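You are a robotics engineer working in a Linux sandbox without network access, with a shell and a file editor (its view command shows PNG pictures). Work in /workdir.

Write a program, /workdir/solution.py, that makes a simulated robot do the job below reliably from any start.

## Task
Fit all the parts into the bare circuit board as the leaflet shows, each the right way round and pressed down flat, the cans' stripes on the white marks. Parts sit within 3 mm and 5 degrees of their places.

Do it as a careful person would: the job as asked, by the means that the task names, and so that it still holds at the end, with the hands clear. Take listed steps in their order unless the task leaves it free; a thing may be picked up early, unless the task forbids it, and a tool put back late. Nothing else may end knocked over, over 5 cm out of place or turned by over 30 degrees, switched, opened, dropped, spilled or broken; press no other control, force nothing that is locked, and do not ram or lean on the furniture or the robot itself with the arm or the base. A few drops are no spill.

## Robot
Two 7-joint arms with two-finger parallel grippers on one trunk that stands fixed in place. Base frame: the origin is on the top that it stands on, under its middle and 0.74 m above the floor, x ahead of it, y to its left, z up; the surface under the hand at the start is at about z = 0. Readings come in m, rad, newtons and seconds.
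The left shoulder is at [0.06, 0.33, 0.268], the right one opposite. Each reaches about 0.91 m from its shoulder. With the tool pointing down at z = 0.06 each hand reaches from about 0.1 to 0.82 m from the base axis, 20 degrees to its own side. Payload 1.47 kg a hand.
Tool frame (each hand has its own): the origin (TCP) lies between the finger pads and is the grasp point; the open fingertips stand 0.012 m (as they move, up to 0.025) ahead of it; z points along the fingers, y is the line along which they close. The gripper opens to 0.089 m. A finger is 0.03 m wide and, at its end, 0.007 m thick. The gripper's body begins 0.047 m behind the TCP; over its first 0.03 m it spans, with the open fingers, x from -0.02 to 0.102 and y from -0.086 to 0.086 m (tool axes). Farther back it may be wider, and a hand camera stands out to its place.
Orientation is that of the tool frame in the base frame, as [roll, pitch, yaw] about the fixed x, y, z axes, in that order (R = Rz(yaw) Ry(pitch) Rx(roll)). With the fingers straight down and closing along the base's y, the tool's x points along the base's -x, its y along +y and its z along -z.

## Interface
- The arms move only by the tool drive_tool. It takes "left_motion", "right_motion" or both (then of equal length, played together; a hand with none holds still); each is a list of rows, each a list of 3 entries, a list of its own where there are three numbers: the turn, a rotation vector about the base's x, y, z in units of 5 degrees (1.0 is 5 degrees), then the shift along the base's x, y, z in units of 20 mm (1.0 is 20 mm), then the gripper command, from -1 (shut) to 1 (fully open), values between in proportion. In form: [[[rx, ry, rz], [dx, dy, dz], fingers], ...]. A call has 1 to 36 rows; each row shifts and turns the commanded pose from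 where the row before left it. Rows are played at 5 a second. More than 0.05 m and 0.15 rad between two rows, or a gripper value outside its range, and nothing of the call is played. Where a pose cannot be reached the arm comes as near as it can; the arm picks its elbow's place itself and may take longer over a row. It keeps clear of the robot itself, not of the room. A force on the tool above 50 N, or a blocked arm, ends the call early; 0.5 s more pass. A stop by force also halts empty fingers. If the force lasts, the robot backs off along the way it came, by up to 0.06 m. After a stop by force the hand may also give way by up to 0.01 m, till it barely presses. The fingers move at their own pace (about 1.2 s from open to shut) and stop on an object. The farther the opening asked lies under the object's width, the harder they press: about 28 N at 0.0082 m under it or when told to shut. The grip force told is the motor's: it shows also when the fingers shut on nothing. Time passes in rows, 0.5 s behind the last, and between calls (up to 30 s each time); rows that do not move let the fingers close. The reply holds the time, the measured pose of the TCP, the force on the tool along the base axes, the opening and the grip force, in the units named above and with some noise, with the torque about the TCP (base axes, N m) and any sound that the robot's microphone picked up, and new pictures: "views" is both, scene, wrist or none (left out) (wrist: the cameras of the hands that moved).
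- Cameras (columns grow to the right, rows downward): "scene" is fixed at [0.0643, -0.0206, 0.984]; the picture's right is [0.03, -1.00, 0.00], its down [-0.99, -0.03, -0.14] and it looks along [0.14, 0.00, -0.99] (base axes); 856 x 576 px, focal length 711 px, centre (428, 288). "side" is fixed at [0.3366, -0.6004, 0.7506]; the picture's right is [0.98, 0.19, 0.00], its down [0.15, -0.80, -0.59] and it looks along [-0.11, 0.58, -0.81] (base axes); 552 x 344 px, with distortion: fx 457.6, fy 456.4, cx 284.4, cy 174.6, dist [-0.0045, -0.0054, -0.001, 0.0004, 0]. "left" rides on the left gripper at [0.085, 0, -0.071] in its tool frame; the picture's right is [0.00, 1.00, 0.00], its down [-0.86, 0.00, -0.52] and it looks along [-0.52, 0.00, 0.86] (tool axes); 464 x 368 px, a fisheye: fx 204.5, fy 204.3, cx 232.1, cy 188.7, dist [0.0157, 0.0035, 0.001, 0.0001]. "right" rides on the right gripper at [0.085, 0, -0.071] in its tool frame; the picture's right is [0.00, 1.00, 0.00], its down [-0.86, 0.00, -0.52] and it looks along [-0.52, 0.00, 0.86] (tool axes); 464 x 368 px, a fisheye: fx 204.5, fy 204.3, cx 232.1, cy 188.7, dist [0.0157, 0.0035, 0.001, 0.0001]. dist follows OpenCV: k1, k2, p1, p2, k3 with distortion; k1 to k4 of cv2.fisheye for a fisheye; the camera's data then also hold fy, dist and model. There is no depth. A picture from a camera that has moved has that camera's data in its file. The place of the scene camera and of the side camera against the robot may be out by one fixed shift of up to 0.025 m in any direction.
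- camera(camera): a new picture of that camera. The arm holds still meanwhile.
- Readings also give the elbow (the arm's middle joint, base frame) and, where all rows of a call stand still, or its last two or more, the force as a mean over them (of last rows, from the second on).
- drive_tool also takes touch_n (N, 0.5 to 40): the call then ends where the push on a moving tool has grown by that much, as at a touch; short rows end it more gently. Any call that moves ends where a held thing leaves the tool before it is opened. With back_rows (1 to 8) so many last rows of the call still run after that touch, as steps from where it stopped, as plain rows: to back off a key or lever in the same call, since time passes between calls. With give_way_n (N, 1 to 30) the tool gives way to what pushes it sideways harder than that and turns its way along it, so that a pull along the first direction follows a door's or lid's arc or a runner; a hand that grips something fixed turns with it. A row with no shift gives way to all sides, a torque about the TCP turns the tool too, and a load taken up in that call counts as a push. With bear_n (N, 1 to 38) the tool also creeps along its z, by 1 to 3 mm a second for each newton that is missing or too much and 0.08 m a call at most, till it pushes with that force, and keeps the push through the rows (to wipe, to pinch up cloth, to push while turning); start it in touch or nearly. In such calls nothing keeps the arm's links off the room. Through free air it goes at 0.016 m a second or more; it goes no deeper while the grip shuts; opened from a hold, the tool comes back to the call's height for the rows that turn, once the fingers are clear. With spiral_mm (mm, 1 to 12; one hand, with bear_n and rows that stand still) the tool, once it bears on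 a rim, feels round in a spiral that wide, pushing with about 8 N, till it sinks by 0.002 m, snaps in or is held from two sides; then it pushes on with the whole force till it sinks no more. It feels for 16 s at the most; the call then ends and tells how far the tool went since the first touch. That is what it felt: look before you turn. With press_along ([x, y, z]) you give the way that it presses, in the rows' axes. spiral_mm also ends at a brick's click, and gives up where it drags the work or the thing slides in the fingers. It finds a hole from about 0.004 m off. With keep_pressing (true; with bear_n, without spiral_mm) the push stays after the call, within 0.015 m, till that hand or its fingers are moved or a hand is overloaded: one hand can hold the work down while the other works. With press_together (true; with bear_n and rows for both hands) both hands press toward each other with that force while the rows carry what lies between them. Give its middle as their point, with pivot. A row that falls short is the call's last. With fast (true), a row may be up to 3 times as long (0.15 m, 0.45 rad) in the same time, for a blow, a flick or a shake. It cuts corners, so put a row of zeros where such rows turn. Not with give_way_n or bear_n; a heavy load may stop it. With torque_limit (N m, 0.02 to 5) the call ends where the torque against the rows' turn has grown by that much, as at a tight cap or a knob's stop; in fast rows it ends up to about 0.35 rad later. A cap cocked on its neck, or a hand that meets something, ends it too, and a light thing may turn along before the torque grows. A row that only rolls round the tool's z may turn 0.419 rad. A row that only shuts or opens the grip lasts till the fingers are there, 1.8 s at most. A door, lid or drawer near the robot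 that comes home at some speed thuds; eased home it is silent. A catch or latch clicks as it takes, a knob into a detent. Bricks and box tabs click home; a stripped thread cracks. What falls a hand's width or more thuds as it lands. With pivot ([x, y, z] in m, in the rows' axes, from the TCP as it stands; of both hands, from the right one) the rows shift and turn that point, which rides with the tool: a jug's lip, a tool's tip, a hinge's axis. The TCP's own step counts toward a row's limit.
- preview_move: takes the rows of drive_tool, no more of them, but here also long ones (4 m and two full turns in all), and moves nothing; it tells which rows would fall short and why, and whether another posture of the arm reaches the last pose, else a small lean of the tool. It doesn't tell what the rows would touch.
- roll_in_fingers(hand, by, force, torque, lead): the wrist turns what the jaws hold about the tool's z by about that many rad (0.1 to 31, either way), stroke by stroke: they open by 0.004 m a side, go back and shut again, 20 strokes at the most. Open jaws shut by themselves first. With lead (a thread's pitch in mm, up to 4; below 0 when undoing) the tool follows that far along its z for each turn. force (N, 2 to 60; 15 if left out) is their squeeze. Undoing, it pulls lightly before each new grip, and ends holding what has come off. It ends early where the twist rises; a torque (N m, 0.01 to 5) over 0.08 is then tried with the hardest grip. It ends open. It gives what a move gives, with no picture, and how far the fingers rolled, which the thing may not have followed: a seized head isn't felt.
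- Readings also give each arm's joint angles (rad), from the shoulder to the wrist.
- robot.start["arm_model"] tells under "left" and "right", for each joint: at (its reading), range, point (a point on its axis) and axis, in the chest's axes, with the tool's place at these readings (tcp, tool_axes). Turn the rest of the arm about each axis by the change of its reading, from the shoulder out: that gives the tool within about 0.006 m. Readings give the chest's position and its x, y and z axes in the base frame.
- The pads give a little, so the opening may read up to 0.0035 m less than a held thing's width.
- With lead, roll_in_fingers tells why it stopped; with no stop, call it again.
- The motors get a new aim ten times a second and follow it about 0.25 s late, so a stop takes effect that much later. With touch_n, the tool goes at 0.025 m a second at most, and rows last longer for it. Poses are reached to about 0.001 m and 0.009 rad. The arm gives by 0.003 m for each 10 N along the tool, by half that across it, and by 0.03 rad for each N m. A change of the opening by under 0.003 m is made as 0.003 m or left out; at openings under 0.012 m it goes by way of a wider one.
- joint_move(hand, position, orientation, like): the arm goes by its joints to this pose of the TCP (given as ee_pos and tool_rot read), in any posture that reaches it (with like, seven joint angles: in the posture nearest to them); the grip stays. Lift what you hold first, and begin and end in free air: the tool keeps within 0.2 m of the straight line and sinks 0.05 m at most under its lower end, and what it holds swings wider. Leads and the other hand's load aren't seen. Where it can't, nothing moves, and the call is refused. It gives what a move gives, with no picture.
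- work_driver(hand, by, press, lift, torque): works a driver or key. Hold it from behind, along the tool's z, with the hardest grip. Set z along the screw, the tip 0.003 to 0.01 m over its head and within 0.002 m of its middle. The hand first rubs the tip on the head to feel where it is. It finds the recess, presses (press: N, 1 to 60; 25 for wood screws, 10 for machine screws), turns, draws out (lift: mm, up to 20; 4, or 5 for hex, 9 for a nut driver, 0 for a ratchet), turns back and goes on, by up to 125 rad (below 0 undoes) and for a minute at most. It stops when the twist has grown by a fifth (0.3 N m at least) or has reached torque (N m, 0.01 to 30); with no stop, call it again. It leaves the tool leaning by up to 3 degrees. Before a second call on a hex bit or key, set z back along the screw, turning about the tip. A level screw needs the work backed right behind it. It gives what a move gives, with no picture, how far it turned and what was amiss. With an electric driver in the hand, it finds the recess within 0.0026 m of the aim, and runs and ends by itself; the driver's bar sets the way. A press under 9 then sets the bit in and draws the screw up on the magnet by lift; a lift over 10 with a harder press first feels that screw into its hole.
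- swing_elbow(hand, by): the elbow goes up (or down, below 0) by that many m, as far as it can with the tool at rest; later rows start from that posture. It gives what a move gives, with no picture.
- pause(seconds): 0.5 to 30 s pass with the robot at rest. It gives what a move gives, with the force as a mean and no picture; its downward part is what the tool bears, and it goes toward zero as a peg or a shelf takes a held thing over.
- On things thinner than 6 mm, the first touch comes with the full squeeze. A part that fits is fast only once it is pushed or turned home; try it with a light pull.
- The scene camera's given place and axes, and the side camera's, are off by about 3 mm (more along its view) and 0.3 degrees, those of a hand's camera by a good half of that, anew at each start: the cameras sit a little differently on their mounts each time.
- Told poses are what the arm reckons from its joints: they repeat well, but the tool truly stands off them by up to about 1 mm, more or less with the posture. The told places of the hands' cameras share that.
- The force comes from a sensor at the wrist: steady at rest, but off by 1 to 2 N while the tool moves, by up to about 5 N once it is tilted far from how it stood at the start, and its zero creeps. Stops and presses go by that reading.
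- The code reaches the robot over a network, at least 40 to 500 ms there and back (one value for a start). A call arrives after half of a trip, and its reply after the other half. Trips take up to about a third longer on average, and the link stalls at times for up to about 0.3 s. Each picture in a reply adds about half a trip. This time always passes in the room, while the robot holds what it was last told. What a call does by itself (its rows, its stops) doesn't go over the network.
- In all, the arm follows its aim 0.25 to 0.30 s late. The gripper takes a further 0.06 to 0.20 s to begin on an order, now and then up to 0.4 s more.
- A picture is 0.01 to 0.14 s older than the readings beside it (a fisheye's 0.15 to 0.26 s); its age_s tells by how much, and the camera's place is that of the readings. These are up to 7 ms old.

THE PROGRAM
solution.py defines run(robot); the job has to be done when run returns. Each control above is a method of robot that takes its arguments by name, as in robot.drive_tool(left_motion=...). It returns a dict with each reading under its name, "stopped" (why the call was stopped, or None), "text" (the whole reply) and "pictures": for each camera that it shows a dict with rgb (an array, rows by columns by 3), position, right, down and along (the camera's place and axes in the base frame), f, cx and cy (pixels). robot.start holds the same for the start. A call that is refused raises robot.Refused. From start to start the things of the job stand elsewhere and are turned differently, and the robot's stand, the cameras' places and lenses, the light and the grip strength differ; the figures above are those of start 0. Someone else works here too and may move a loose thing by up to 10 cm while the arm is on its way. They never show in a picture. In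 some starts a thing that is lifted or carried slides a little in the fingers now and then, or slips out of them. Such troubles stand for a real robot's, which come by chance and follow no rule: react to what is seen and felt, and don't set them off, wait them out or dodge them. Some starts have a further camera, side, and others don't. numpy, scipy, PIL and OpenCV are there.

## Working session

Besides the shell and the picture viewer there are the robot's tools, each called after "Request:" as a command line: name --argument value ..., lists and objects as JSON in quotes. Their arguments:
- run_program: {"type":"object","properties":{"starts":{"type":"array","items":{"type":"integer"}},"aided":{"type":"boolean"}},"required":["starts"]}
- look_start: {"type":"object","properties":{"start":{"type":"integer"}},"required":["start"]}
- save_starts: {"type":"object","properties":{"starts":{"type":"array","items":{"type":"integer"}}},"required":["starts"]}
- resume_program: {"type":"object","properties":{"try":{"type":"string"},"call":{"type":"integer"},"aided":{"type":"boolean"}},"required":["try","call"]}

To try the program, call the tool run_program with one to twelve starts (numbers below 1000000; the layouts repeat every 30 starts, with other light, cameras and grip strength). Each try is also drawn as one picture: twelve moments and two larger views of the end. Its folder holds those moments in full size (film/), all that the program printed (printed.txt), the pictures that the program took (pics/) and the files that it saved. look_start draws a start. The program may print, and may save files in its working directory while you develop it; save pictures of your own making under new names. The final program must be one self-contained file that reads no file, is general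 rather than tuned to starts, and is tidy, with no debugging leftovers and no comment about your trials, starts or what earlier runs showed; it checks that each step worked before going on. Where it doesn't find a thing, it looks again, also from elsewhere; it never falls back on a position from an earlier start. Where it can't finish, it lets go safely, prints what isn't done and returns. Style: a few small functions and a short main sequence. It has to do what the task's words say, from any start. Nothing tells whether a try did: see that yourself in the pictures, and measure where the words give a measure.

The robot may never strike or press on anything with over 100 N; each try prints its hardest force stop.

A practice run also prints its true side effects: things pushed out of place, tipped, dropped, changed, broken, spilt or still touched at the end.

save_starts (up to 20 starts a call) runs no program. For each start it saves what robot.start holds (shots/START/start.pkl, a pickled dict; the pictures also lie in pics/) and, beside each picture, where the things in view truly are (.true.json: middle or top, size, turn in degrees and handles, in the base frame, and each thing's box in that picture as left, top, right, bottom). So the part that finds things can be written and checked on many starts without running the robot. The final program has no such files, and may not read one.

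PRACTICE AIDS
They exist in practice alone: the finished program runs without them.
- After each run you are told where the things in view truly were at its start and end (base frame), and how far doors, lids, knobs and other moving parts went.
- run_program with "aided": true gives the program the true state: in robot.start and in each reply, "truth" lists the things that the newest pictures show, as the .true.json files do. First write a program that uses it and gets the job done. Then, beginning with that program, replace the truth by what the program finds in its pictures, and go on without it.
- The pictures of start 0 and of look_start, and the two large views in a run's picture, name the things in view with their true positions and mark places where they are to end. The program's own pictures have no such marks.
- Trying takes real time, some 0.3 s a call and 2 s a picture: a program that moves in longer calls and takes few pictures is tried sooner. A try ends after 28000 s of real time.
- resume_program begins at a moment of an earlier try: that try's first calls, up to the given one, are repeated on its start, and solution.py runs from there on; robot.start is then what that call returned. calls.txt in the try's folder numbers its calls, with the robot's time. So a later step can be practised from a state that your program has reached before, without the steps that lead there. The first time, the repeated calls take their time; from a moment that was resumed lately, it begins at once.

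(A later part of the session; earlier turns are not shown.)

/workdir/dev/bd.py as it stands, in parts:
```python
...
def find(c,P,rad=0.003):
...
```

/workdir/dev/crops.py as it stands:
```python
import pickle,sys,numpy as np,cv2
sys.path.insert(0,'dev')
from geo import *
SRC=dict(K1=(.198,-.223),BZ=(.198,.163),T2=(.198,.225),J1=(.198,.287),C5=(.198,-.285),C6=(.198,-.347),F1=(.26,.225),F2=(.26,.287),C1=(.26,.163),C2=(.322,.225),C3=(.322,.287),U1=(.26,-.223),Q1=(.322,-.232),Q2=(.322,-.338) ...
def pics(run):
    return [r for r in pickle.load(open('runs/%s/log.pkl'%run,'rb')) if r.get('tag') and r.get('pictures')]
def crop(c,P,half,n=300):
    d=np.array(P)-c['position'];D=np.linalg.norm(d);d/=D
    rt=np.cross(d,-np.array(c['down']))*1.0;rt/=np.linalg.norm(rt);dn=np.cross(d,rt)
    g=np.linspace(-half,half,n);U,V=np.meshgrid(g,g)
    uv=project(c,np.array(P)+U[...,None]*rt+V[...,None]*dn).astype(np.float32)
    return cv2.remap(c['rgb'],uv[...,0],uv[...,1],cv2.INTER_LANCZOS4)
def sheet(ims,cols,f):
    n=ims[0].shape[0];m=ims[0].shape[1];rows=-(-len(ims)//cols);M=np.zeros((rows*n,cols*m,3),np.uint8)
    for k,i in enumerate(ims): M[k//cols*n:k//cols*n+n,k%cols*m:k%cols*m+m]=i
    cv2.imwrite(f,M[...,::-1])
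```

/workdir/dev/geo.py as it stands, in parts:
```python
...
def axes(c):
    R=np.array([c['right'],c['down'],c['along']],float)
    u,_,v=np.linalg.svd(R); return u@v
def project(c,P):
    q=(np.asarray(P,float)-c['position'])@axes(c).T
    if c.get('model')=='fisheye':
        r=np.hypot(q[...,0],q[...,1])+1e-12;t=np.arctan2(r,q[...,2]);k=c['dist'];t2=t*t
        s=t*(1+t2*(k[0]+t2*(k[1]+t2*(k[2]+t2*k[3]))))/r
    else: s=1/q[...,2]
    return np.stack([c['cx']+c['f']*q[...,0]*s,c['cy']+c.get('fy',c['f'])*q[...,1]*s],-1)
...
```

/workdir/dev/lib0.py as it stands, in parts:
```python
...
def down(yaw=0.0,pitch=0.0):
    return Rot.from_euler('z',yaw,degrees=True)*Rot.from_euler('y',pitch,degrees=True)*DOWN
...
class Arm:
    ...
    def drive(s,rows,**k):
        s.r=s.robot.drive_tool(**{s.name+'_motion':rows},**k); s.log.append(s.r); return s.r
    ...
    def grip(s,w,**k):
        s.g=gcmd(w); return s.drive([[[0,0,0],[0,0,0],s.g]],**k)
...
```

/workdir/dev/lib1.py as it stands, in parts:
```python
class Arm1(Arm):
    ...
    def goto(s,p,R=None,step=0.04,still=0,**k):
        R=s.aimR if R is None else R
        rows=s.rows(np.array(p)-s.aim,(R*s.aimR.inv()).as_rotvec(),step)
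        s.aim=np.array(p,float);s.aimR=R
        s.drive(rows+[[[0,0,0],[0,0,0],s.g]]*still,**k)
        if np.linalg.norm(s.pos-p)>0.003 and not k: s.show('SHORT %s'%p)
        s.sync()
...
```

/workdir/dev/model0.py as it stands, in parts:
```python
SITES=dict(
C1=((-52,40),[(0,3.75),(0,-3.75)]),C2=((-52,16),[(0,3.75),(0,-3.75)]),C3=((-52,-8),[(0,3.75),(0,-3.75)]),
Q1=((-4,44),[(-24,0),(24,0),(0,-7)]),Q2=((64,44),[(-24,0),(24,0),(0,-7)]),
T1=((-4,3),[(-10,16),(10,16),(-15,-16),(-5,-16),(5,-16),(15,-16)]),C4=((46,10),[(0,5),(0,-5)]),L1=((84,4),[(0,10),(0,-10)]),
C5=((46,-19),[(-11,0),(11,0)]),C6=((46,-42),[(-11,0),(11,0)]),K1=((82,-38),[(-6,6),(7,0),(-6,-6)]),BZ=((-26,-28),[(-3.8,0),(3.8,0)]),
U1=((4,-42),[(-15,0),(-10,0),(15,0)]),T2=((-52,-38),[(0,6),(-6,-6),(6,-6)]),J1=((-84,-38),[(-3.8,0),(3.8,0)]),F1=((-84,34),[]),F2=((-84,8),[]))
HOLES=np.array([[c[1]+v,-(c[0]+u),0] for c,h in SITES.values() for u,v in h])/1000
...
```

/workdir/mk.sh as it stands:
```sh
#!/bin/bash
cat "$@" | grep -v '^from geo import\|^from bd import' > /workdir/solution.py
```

```bash
cd /workdir; cut -c1-420 runs/016_start4/trace.txt | sed -e 's/joints allow a turn about the tool.s z of/roll/'
```

```text
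left A at V [0.28  0.014 0.214] [0.066, -0.693, 0.613, 2.765, 1.386, 0.977, 1.351] None ["left roll: [4.363, -1.745]"]
right B pre 0 [ 0.28  -0.07   0.271] [1.054, -0.935, -0.466, 2.847, 0.354, 0.686, -2.7] None ["right roll: [6.283, -1.396]"]
right B mid [ 0.28  -0.039  0.238] [1.204, -0.803, -0.511, 2.875, 0.436, 0.485, -2.751] None ["right roll: [6.283, -1.396]"]
right B near -0.04207285348059957 [ 0.28  -0.03   0.229] [1.258, -0.763, -0.532, 2.875, 0.464, 0.428, -2.77] None ["right roll: [6.283, -1.396]"]
right B touch -0.03797163414971759 [ 0.281 -0.026  0.228] [1.283, -0.747, -0.541, 2.871, 0.476, 0.407, -2.773] stopped in row 6 (right hand): the force on the tool changed by as much as was asked (hand on the other arm); the commanded pose now lies on the row's line, as far along as the tool got ["right roll: [6.283, -1.396]", "stopped in row 6 (right hand): the force on the tool 
right B pre -90 [ 0.279 -0.071  0.271] [0.712, -0.845, -0.162, 2.819, 0.735, 0.833, -1.414] None ["right roll: [4.712, -2.967]"]
right B mid [ 0.279 -0.039  0.238] [0.829, -0.707, -0.133, 2.834, 0.878, 0.651, -1.492] None ["right roll: [4.712, -2.967]"]
right B near -0.04228498551495554 [ 0.279 -0.03   0.229] [0.864, -0.663, -0.127, 2.831, 0.93, 0.6, -1.518] None ["right roll: [4.712, -2.967]"]
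right B touch -0.03592102448427662 [ 0.28  -0.026  0.225] [0.885, -0.635, -0.129, 2.826, 0.958, 0.576, -1.538] stopped in row 6 (right hand): the force on the tool changed by as much as was asked (hand on the other arm); the commanded pose now lies on the row's line, as far along as the tool got ["right roll: [4.712, -2.967]", "stopped in row 6 (right hand): the force on the tool 
right B pre -180 [ 0.28  -0.071  0.27 ] [0.312, -0.831, 0.154, 2.784, 0.99, 1.044, -0.033] None ["right roll: [3.316, -4.538]"]
right B mid [ 0.281 -0.039  0.238] [0.375, -0.709, 0.251, 2.794, 1.134, 0.887, -0.096] None ["right roll: [3.142, -4.538]"]
right B near -0.0420021428024809 [ 0.28 -0.03  0.23] [0.393, -0.668, 0.279, 2.793, 1.182, 0.841, -0.119] None ["right roll: [3.142, -4.538]"]
right B touch -0.03379970414071695 [ 0.281 -0.024  0.224] [0.405, -0.637, 0.293, 2.787, 1.211, 0.812, -0.138] stopped in row 7 (right hand): the force on the tool changed by as much as was asked (hand on the other arm); the commanded pose now lies on the row's line, as far along as the tool got ["right roll: [3.142, -4.538]", "stopped in row 7 (right hand): the force on the tool c
right B pre -270 [ 0.28  -0.071  0.27 ] [-0.103, -0.918, 0.438, 2.754, 1.173, 1.321, 1.407] None ["right roll: [1.745, -6.109]"]
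right B mid [ 0.28  -0.039  0.238] [-0.068, -0.841, 0.585, 2.772, 1.316, 1.187, 1.374] None ["right roll: [1.745, -4.538]"]
right B near -0.041931432124362254 [ 0.279 -0.03   0.229] [-0.061, -0.813, 0.627, 2.772, 1.358, 1.147, 1.363] None ["right roll: [1.745, -4.538]"]
right B touch -0.031183409050326735 [ 0.28  -0.023  0.222] [-0.061, -0.782, 0.663, 2.766, 1.393, 1.112, 1.346] None ["right roll: [1.745, -4.363]"]
left SHORT [0.3, 0.17, 0.27] [0.301 0.175 0.266] [-0.223, -0.841, 0.59, 2.489, 0.429, 1.414, 1.709] None ["left roll: [6.283, -1.745]"]
left viewer [ 0.3   -0.014  0.154] [1.934, -1.749, -1.792, 2.833, 0.792, -0.113, -2.63] None ["left roll: [2.269, -6.283]"]
left viewer [ 0.301 -0.015  0.155] [1.944, -1.749, -1.763, 2.81, 0.927, -0.113, -2.74] None ["left roll: [2.269, -6.283]"]
left viewer [ 0.3   -0.015  0.155] [1.953, -1.737, -1.747, 2.796, 1.012, -0.101, -2.806] None ["left roll: [2.269, -6.283]"]
left viewer [ 0.301 -0.015  0.156] [1.944, -1.761, -1.752, 2.808, 0.977, -0.129, -2.786] None ["left roll: [2.269, -6.283]"]
left viewer [ 0.301 -0.014  0.155] [1.948, -1.74, -1.749, 2.796, 1.018, -0.103, -2.813] None ["left roll: [2.269, -6.283]"]
left viewer [ 0.301 -0.015  0.156] [1.946, -1.744, -1.756, 2.808, 0.948, -0.112, -2.756] None ["left roll: [2.269, -6.283]"]
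right viewer [0.3   0.015 0.156] [1.936, -1.721, -2.093, 2.873, -0.443, -0.133, -1.674] None ["right roll: [6.283, -2.269]"]
right viewer [0.3   0.014 0.155] [1.936, -1.719, -2.103, 2.869, -0.487, -0.131, -1.641] None ["right roll: [6.283, -2.269]"]
right viewer [0.3   0.015 0.155] [1.943, -1.714, -2.11, 2.868, -0.534, -0.138, -1.593] None ["right roll: [6.283, -2.269]"]
right viewer [0.301 0.015 0.155] [1.941, -1.723, -2.126, 2.859, -0.585, -0.129, -1.557] None ["right roll: [6.283, -2.269]"]
```

```bash
cd /workdir
python - <<'EOF'
import sys;sys.path.insert(0,'dev')
from crops import *
L=pics('016_start4')
print([(r['arm'][0],r['tag']) for r in L])
g=lambda r:list(r['pictures'].values())[0]
ims=[g(r)['rgb'] for r in L if r['tag'][0]=='near']+[g(r)['rgb'] for r in L if r['tag'][0]=='pre' and r['arm']=='right']
sheet(ims,4,'v/a.png')
ims=[crop(g(r),[0.30,0,0.265],0.04,450) for r in L if r['tag'][0] in(None,'open')]
sheet(ims,3,'v/b.png')
EOF
```

```text
[('r', ('pre', 0)), ('l', ('pre', 0)), ('r', ('mid', 0)), ('l', ('mid', 0)), ('r', ('near', 0)), ('l', ('near', 0)), ('r', ('pre', -90)), ('l', ('pre', -90)), ('r', ('mid', -90)), ('l', ('mid', -90)), ('r', ('near', -90)), ('l', ('near', -90)), ('r', ('pre', -180)), ('l', ('pre', -180)), ('r', ('mid', -180)), ('l', ('mid', -180)), ('r', ('near', -180)), ('l', ('near', -180)), ('r', ('pre', -270)), ('l', ('pre', -270)), ('r', ('mid', -270)), ('l', ('mid', -270)), ('r', ('near', -270)), ('l', ('near', -270)), ('l', (None, 0)), ('l', (None, -90)), ('l', ('open', 0)), ('l', ('open', 0.016)), ('l', ('open', 0.056)), ('l', ('T2', 0)), ('l', ('T2', -45)), ('l', ('T2', -90)), ('l', ('T2', -180)), ('l', ('T2', -270)), ('l', ('F1', 0)), ('l', ('F1', -45)), ('l', ('F1', -90)), ('l', ('F1', -180)), ('l', ('F1', -270)), ('l', ('C1',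 0)), ('l', ('C1', -45)), ('l', ('C1', -90)), ('l', ('C1', -180)), ('l', ('C1', -270)), ('l', ('T1', 0)), ('l', ('T1', -45)), ('l', ('T1', -90)), ('l', ('T1', -180)), ('l', ('T1', -270)), ('l', ('BZ', 0)), ('l', ('BZ', -45)), ('l', ('BZ', -90)), ('l', ('BZ', -180)), ('l', ('BZ', -270)), ('r', ('K1', 0)), ('r', ('K1', 45)), ('r', ('K1', 90)), ('r', ('K1', 180)), ('r', ('K1', 270)), ('r', ('U1', 0)), ('r', ('U1', 45)), ('r', ('U1', 90)), ('r', ('U1', 180)), ('r', ('U1', 270)), ('r', ('Q1', 0)), ('r', ('Q1', 45)), ('r', ('Q1', 90)), ('r', ('Q1', 180)), ('r', ('Q1', 270)), ('r', ('L1', 0)), ('r', ('L1', 45)), ('r', ('L1', 90)), ('r', ('L1', 180)), ('r', ('L1', 270))]
```

View /workdir/v/a.png

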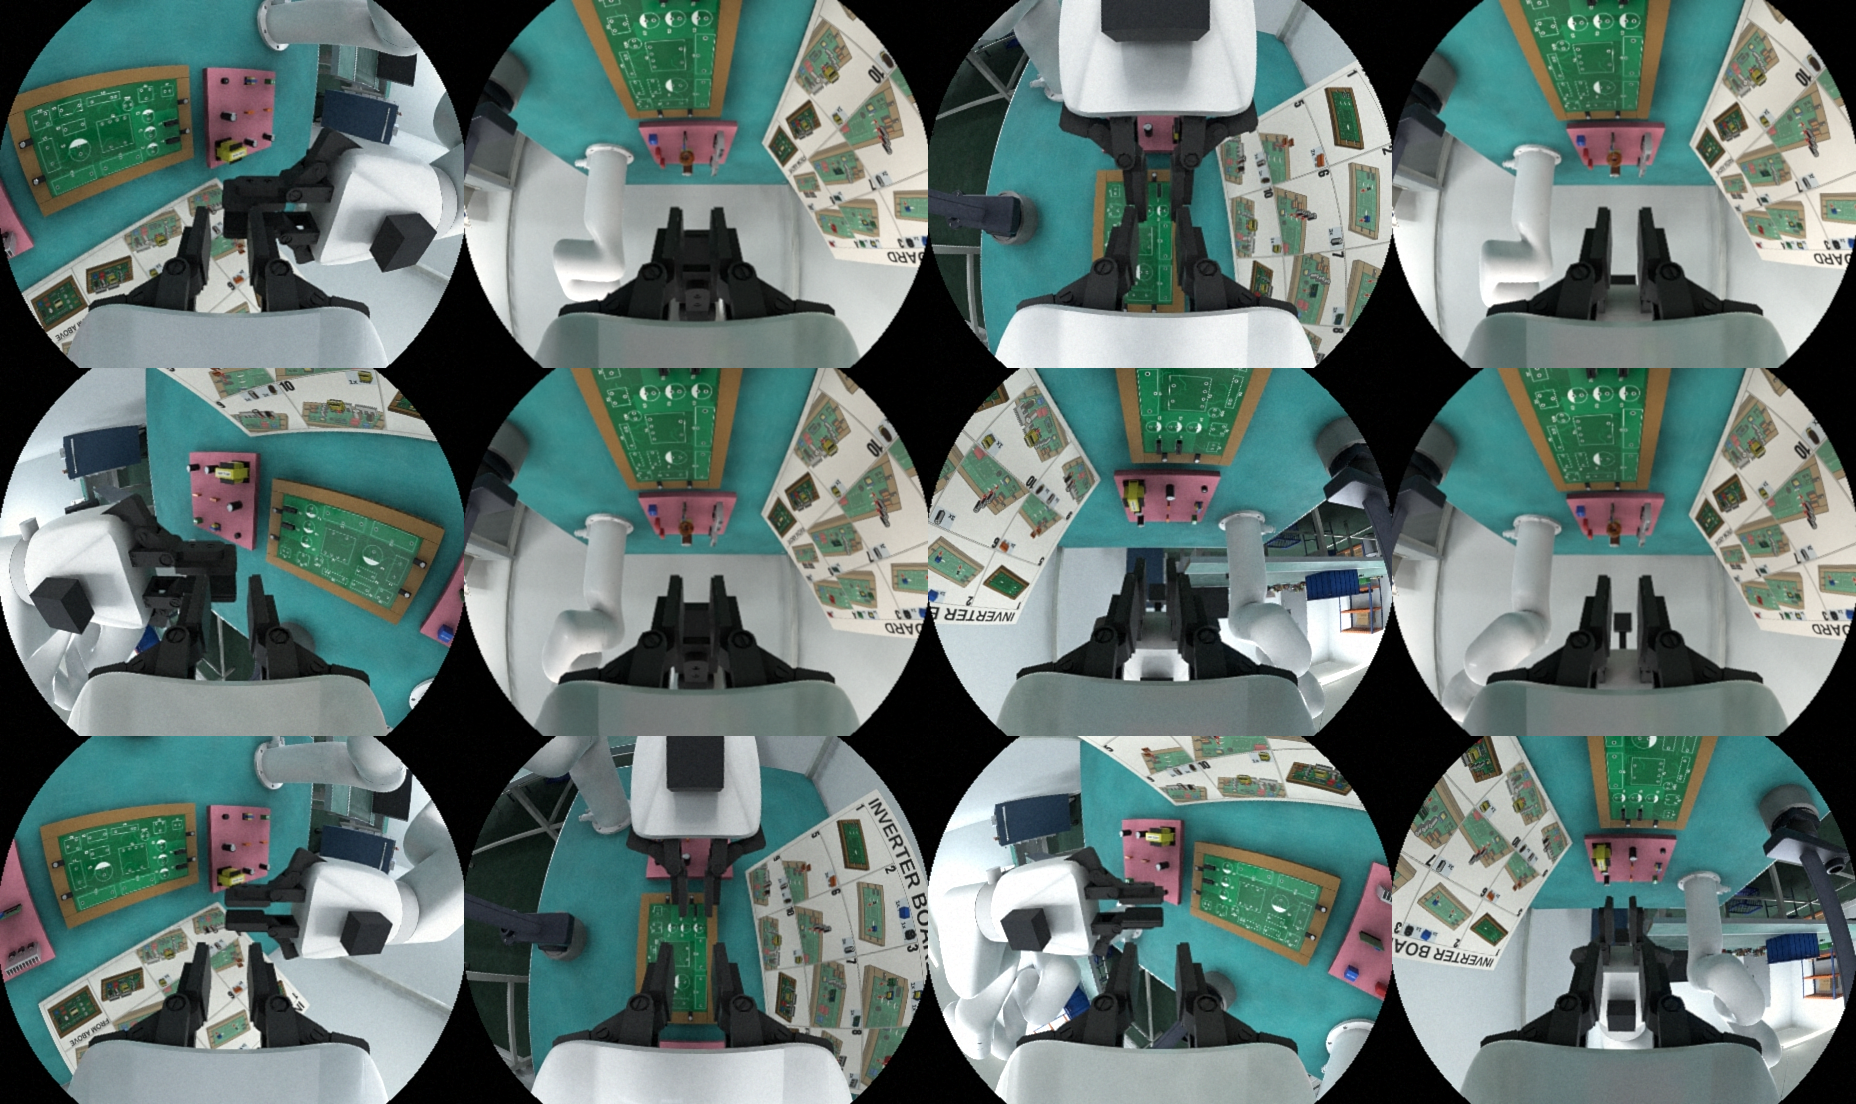

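View /workdir/v/b.png

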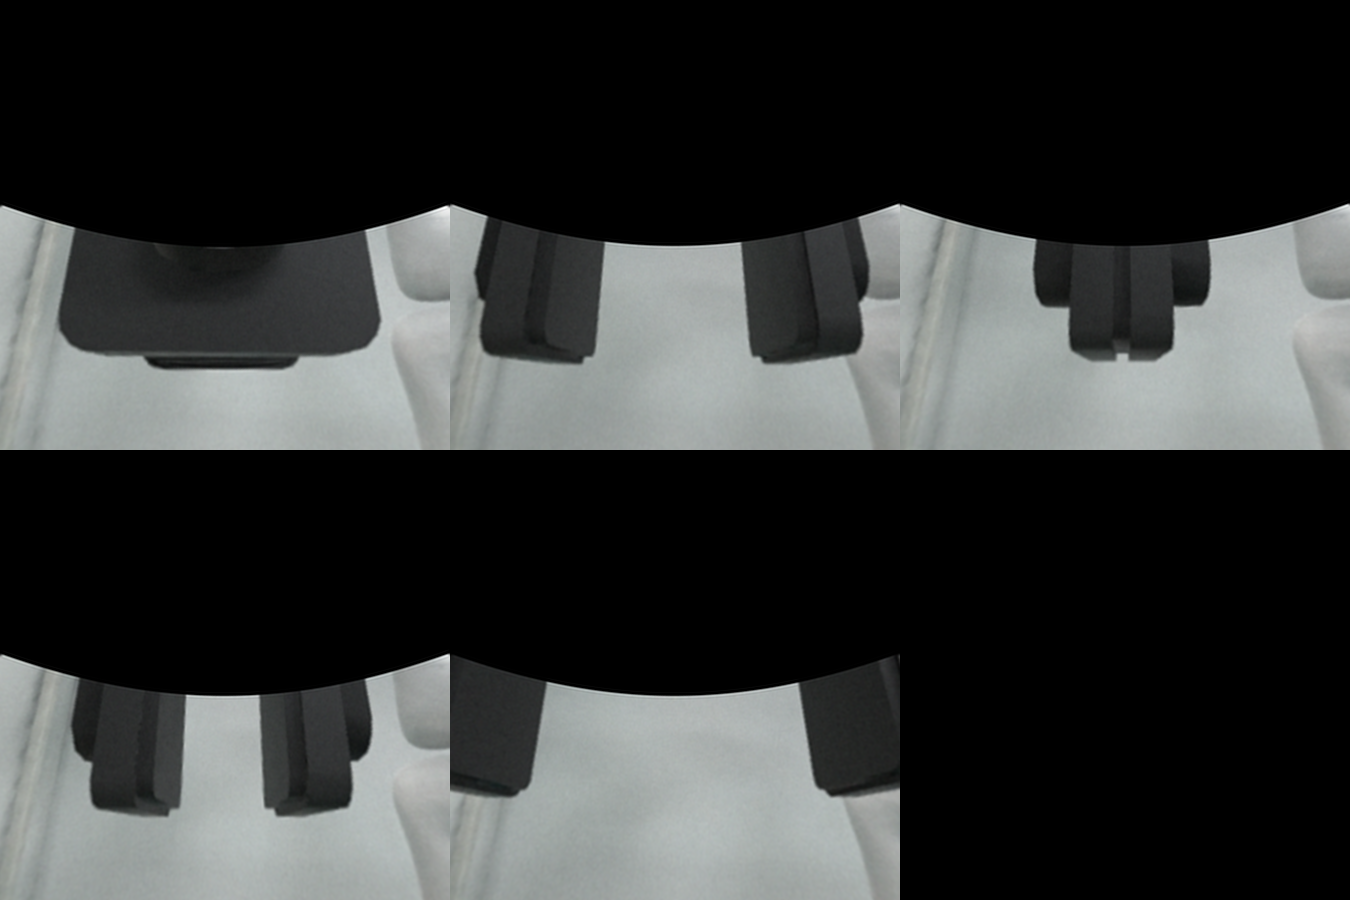

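```bash
cd /workdir
python - <<'EOF'
import sys;sys.path.insert(0,'dev')
from crops import *
L=pics('016_start4')
g=lambda r:list(r['pictures'].values())[0]
ims=[]
for k,half,z in(('T2',.02,.238),('F1',.018,.238),('C1',.022,.232),('T1',.036,.228),('BZ',.015,.238),('K1',.02,.238),('U1',.03,.23),('Q1',.036,.228),('L1',.03,.228)):
    ims+=[crop(g(r),[0.30,0,z],half,300) for r in L if r['tag'][0]==k and abs(r['tag'][1]) in(0,45,90,270)]
ims=[np.clip(255*(i/255.)**0.7,0,255).astype(np.uint8) for i in ims]
sheet(ims[:20],4,'v/a.png');sheet(ims[20:],4,'v/b.png')
EOF
```

```text
(no output)
```

View /workdir/v/a.png

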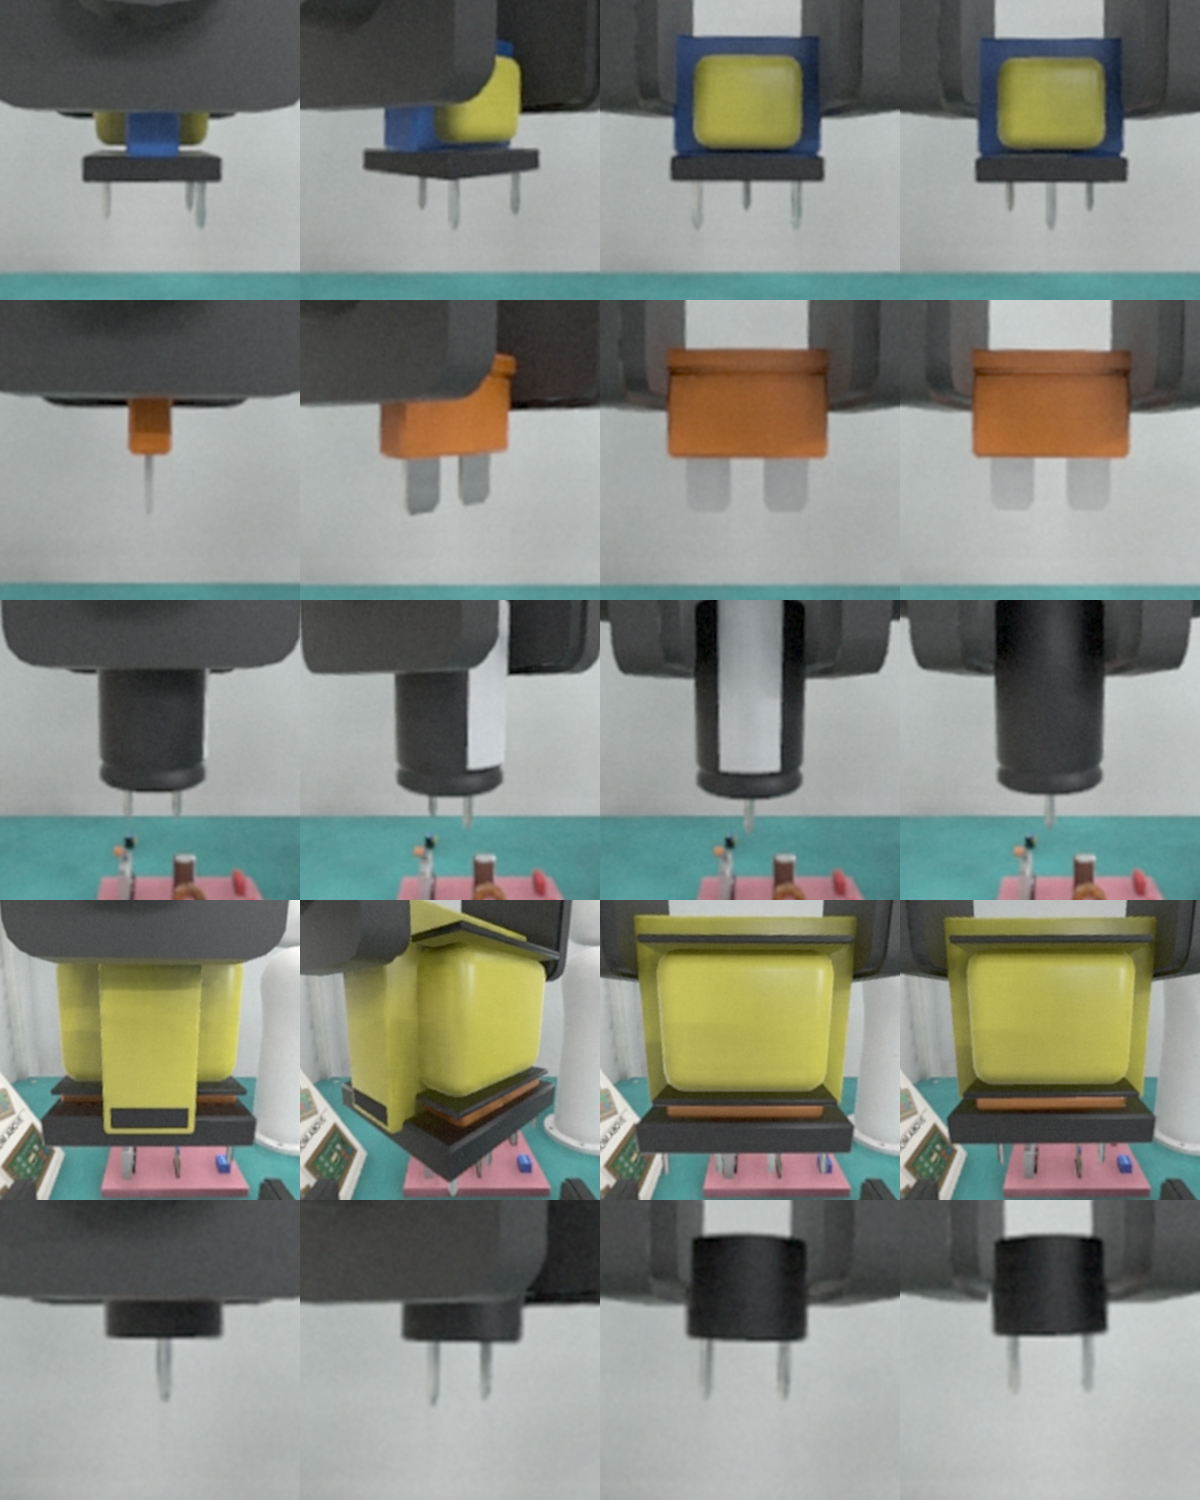

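View /workdir/v/b.png

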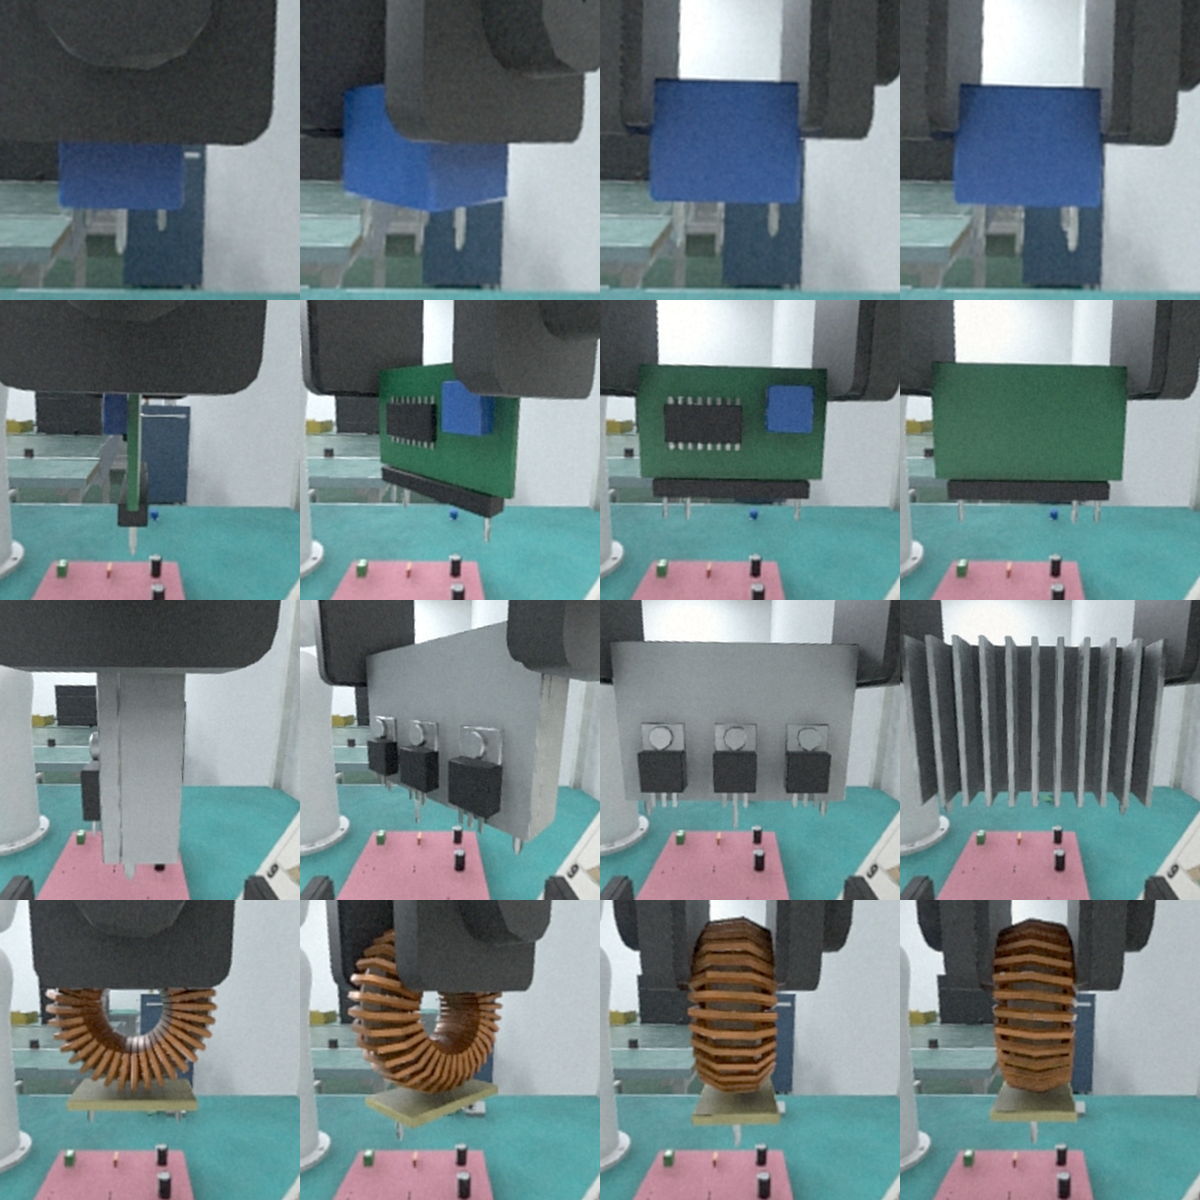

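```bash
cd /workdir; cat > dev/cal1.py <<'EOF'
import sys;sys.path.insert(0,'dev')
from crops import *
from bd import *
exec(open('dev/model0.py').read())
np.set_printoptions(precision=2,suppress=True,linewidth=200)
g=lambda r:list(r['pictures'].values())[0]
def corr(c,m):
    d=dict(c);A=axes(c);d['position']=c['position']+m[:3]@A
    d['right'],d['down'],d['along']=Rot.from_rotvec(m[3:6]).as_matrix().T@A;return d
def holes(b): return Rot.from_rotvec(b[3:6]).apply(HOLES)+b[:3]
def observe(c,H,rad):
    o=[(i,find(c,P,rad)) for i,P in enumerate(H) if np.linalg.norm(P-c['position'])<0.19]
    o=[(i,x[0]) for i,x in o if x is not None]
    return np.array([x[0] for x in o],int),np.array([x[1] for x in o]).reshape(-1,2)
def calib(L,arm):
    V=[g(r) for r in L if r['tag'][0]=='cal' and r['arm']==arm]
    x=np.r_[np.zeros(6),0.245,-0.03,0.0198,0,0,0]
    for rad in(0.004,0.001):
        O=[observe(corr(c,x[:6]),holes(x[6:]),rad) for c in V]
        f=lambda x:np.concatenate([(project(corr(c,x[:6]),holes(x[6:])[I])-U).ravel() for c,(I,U) in zip(V,O)]+[[(x[8]-0.0198)*1e3]])
        s=least_squares(f,x,loss='cauchy',f_scale=0.3,x_scale=0.001);x=s.x
    return x,np.median(np.abs(s.fun)),[len(o[0]) for o in O]
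if __name__=='__main__':
  for st in range(4,10):
    L=pics('014_start%d'%st)
    for arm in('left','right'):
        x,res,n=calib(L,arm)
        print(st,arm,'mount',x[:3]*1000,np.degrees(x[3:6]),'board',x[6:9]*1000,np.degrees(x[9:]),round(res,2),n)
        out=[]
        for r in L:
            if r['arm']==arm and r['tag'][1]=='over':
                c=corr(g(r),x[:6]);I,U=observe(c,holes(x[6:]),0.0015);k=r['tag'][0]
                if len(I)<8: out.append('%s n%d'%(k,len(I)));continue
                s=least_squares(lambda b:(project(c,holes(b)[I])-U).ravel(),x[6:],loss='cauchy',f_scale=0.2,x_scale=0.001)
                S=np.array([SITES[k][0][1],-SITES[k][0][0],0])/1000;at=lambda b:Rot.from_rotvec(b[3:6]).apply(S)+b[:3]
                out.append('%s n%d %s'%(k,len(I),np.round((at(s.x)-at(x[6:]))*1000,1)))
        if st<7: print('    ',' | '.join(out))
EOF
python dev/cal1.py; python - <<'EOF'
import sys;sys.path.insert(0,'/workdir/dev')
from crops import *
L=pics('014_start4');c=list(L[3]['pictures'].values())[0];print({k:v for k,v in c.items() if k!='rgb'});print(L[3]['read']['right_ee_pos'],L[3]['read']['right_tool_rot'])
EOF
```

```text
4 left mount [-11.42 145.22  88.25] [   0.18   89.74 -146.69] board [274.25 -33.12  19.8 ] [  0.23  -0.38 171.9 ] 0.08 [29, 21, 16]
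     K1 n0 | C5 n0 | C6 n0 | C3 n0 | U1 n0 | Q1 n1 | C4 n0 | L1 n0 | T1 n0
4 right mount [83.48 57.23 28.31] [  0.29 -38.27  63.22] board [253.95 -14.53  19.8 ] [ -0.11   0.13 -73.88] 0.07 [31, 20, 11]
     BZ n0 | T2 n0 | J1 n0 | F1 n0 | F2 n0 | C1 n0 | C2 n0 | Q2 n0
5 left mount [-29.23 140.32  85.17] [   0.17   82.38 -136.54] board [273.85 -35.01  19.8 ] [ -0.02   0.21 159.51] 0.07 [31, 26, 18]
     K1 n0 | C5 n0 | C6 n0 | C3 n0 | U1 n0 | Q1 n0 | C4 n0 | L1 n0 | T1 n0
5 right mount [-70.82  33.69  17.1 ] [  0.09  29.37 -48.66] board [252.17 -41.58  19.8 ] [-0.28  0.02 56.81] 0.06 [29, 20, 13]
     BZ n0 | T2 n0 | J1 n0 | F1 n0 | F2 n0 | C1 n0 | C2 n0 | Q2 n0
6 left mount [-66.82  26.82  17.96] [ -0.07  26.44 -43.36] board [250.12 -41.34  19.8 ] [ 0.17 -0.05 50.81] 0.08 [25, 23, 12]
     K1 n0 | C5 n0 | C6 n0 | C3 n0 | U1 n0 | Q1 n1 | C4 n0 | L1 n0 | T1 n1
6 right mount [-42.82   8.29   4.61] [ -0.04  15.13 -24.28] board [247.01 -35.32  19.8 ] [ 0.18 -0.16 28.42] 0.08 [30, 22, 17]
     BZ n0 | T2 n0 | J1 n0 | F1 n0 | F2 n0 | C1 n1 | C2 n0 | Q2 n0
7 left mount [2.73 1.87 0.05] [-0.12 -0.87  1.11] board [244.97 -29.2   19.8 ] [-0.05 -0.04 -1.56] 0.07 [31, 24, 15]
7 right mount [-67.24  27.59  13.48] [ -0.22  26.24 -43.27] board [250.9  -41.26  19.8 ] [-0.1  -0.06 50.51] 0.09 [27, 18, 11]
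8 left mount [4.75 1.13 0.85] [-0.08 -1.19  2.38] board [244.85 -29.48  19.8 ] [ 0.01  0.12 -2.94] 0.07 [30, 24, 13]
8 right mount [-82.68  97.37  56.56] [  0.11  55.79 -92.63] board [264.24 -44.46  19.8 ] [  0.15  -0.1  108.  ] 0.06 [29, 22, 13]
9 left mount [-15.54  -0.21   2.26] [-0.07  5.61 -9.42] board [246.17 -32.12  19.8 ] [-0.02 -0.09 10.93] 0.05 [30, 24, 16]
9 right mount [28.1   5.42  1.82] [-0.31 -9.52 15.72] board [246.75 -25.35  19.8 ] [ -0.05  -0.12 -18.58] 0.07 [29, 23, 16]
{'position': array([0.2588, 0.0558, 0.1602]), 'right': array([ 1.    ,  0.0027, -0.0028]), 'down': array([ 0.0038, -0.8564,  0.5163]), 'along': array([-0.0011, -0.5163, -0.8564]), 'f': 204.5, 'cx': 232.1, 'cy': 188.7, 'fy': 204.3, 'dist': array([0.0157, 0.0035, 0.001 , 0.0001]), 'model': 'fisheye', 'age_s': 0.21}
[0.26, -0.0293, 0.0908] [-3.14, -0.002, 1.571]
```

```bash
cd /workdir; python - <<'EOF'
s=open('dev/cal1.py').read()
s=s.replace("if r['tag'][0]=='cal' and","if (r['tag'][0]=='cal' or r['tag']==('survey','mid')) and").replace("+[[(x[8]-0.0198)*1e3]])","+[[(x[8]-0.0198)*1e3],x[:3]/0.002*0.3,x[3:6]/0.003*0.3])").replace("<0.19]","<0.25]")
open('dev/cal1.py','w').write(s)
EOF
python dev/cal1.py
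```

```text
4 left mount [ 0.15 -0.25  0.  ] [-0.42 -0.05  0.13] board [244.55 -30.71  19.79] [-0.11  0.06 -0.21] 0.09 [30, 29, 29, 19]
     K1 n22 [ 0.3 -0.2  0.3] | C5 n22 [ 0.3 -0.2  0.3] | C6 n22 [-0.2 -0.2 -0.5] | C3 n15 [-0.  -0.2 -0.1] | U1 n5 | Q1 n12 [ 0.2  0.2 -0.2] | C4 n10 [-0.  -0.2  0.2] | L1 n9 [0.1 0.  0.1] | T1 n7
4 right mount [ 2.52  1.41 -5.24] [ 0.08 -0.16  0.06] board [243.28 -29.42  19.78] [-0.01 -0.06 -0.12] 0.09 [28, 31, 29, 14]
     BZ n19 [-0.3 -0.1  0.3] | T2 n15 [-0.2 -0.1  0.2] | J1 n25 [-0.1 -0.1  0.1] | F1 n16 [ 0.  -0.2 -0.2] | F2 n15 [ 0.  -0.2 -0.1] | C1 n20 [ 0.1 -0.   0.1] | C2 n18 [-0.2  0.3 -0.4] | Q2 n14 [ 0.4 -0.4 -0.3]
5 left mount [0.01 0.47 0.9 ] [-0.06 -0.03  0.07] board [245.01 -30.79  19.81] [-0.22 -0.02 -0.04] 0.06 [30, 31, 28, 17]
     K1 n20 [-0.2  0.4  0. ] | C5 n22 [ 0.4 -0.3  0.2] | C6 n22 [-0.3 -0.8  0.2] | C3 n0 | U1 n8 [0.1 0.  0.4] | Q1 n14 [ 0.1 -0.2 -0.2] | C4 n10 [ 0.1 -0.1  0.6] | L1 n9 [-0.8 -0.5  0.5] | T1 n6
5 right mount [ 1.24  0.69 -2.49] [-0.13  0.01 -0.2 ] board [244.75 -28.8   19.77] [-0.23  0.11  0.19] 0.07 [28, 30, 22, 14]
     BZ n19 [ 0.1  0.1 -0.2] | T2 n18 [-0.3  0.1  0.2] | J1 n25 [0.8 0.1 0.4] | F1 n19 [ 0.3 -0.5 -0.9] | F2 n15 [0.6 0.1 0.2] | C1 n23 [ 0.2 -0.9 -0.6] | C2 n17 [ 0.5 -0.5  0.3] | Q2 n13 [-0.3 -0.3 -0.1]
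6 left mount [-0.1  -0.05  1.04] [ 0.2  -0.27  0.65] board [244.5  -29.59  19.82] [-0.09  0.09 -0.69] 0.11 [28, 28, 28, 15]
     K1 n21 [ 0.6 -0.8  0.2] | C5 n22 [ 0.1 -0.6 -0.1] | C6 n23 [ 0.1 -0.7 -0.9] | C3 n11 [-0.4 -0.9  0.5] | U1 n4 | Q1 n12 [-0.5  0.6 -0.2] | C4 n8 [-0.3  0.  -0.4] | L1 n7 | T1 n4
6 right mount [-1.15 -1.07 -1.23] [0.01 0.19 0.09] board [245.19 -28.23  19.79] [ 0.12 -0.06 -0.13] 0.08 [29, 30, 28, 21]
     BZ n19 [-0.4 -1.  -0.5] | T2 n23 [-0.2 -0.3 -0.3] | J1 n25 [-0.2 -0.1 -0.1] | F1 n15 [ 0.2 -0.1 -0.1] | F2 n14 [-0.3 -0.3 -0.6] | C1 n18 [ 0.2 -0.  -0. ] | C2 n14 [-0.1  0.7 -0.3] | Q2 n10 [-0.4 -0.6 -0.5]
7 left mount [0.69 1.95 0.08] [-0.08 -0.14  0.05] board [244.98 -29.54  19.79] [-0.07 -0.01 -0.28] 0.08 [28, 31, 28, 19]
7 right mount [-0.47  0.53 -3.08] [-0.05 -0.08  0.09] board [245.29 -29.16  19.77] [-0.04  0.22 -0.22] 0.11 [16, 29, 23, 17]
8 left mount [0.87 0.88 0.76] [-0.13  0.18 -0.07] board [244.78 -30.18  19.8 ] [-0.01  0.09 -0.1 ] 0.08 [30, 30, 28, 16]
8 right mount [-0.7  -1.47 -2.41] [-0.28  0.08  0.09] board [244.03 -30.7   19.8 ] [-0.01 -0.12 -0.18] 0.08 [23, 30, 25, 12]
9 left mount [0.88 0.67 1.57] [ 0.67 -0.11  0.5 ] board [246.13 -29.19  19.81] [-0.18  0.05 -0.58] 0.11 [31, 29, 27, 20]
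9 right mount [ 2.21  2.44 -0.64] [ 0.12 -0.19  0.5 ] board [245.99 -29.86  19.78] [-0.02  0.03 -0.73] 0.09 [32, 30, 25, 17]
```

```bash
cd /workdir; cat > dev/e13.py <<'EOF'
def run(robot):
    log=[]
    L=Arm1(robot,'left',log);R=Arm1(robot,'right',log)
    def snap(A,tag):
        rd={k:v for k,v in A.r.items() if k not in('pictures','truth','text')}
        r=A.snap(tag);r['arm']=A.name;r['read']=rd
    def park(A):
        A.goto([0.33,A.side*0.25,0.30],down());A.goto([0.33,A.side*0.55,0.30],down(A.side*45))
    park(L)
    for A in (R,L):
        A.goto([0.33,A.side*0.25,0.28],down());A.grip(0.02);s=A.side
        for i,(p,y,t) in enumerate([((.30,-.03,.16),0,0),((.26,-.03,.09),0,0),((.26,-.03,.09),90,0),((.26,-.03,.09),180,0),((.24,-.03,.09),90,0),((.28,-.03,.09),0,25),((.28,-.03,.09),0,-20),
            ((.26,-.03,.09),0,0),((.28,.054,.07),0,0),((.254,.054,.07),0,0),((.28,.022,.07),0,0),((.28,-.03,.07),0,0),((.28,-.11,.07),0,0),((.25,-.11,.07),0,0),((.26,-.03,.09),0,0)]):
            A.goto(p,down(y*s,t));snap(A,('now',i))
            A.drive([[[0,0,0],[0,0,0],A.g]]*3);snap(A,('still',i))
        park(A)
    pickle.dump([r for r in log if r.get('tag')],open('log.pkl','wb'))
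EOF
./mk.sh dev/lib0.py dev/model0.py dev/lib1.py dev/e13.py; python -c "import solution"
```

```text
(no output)
```

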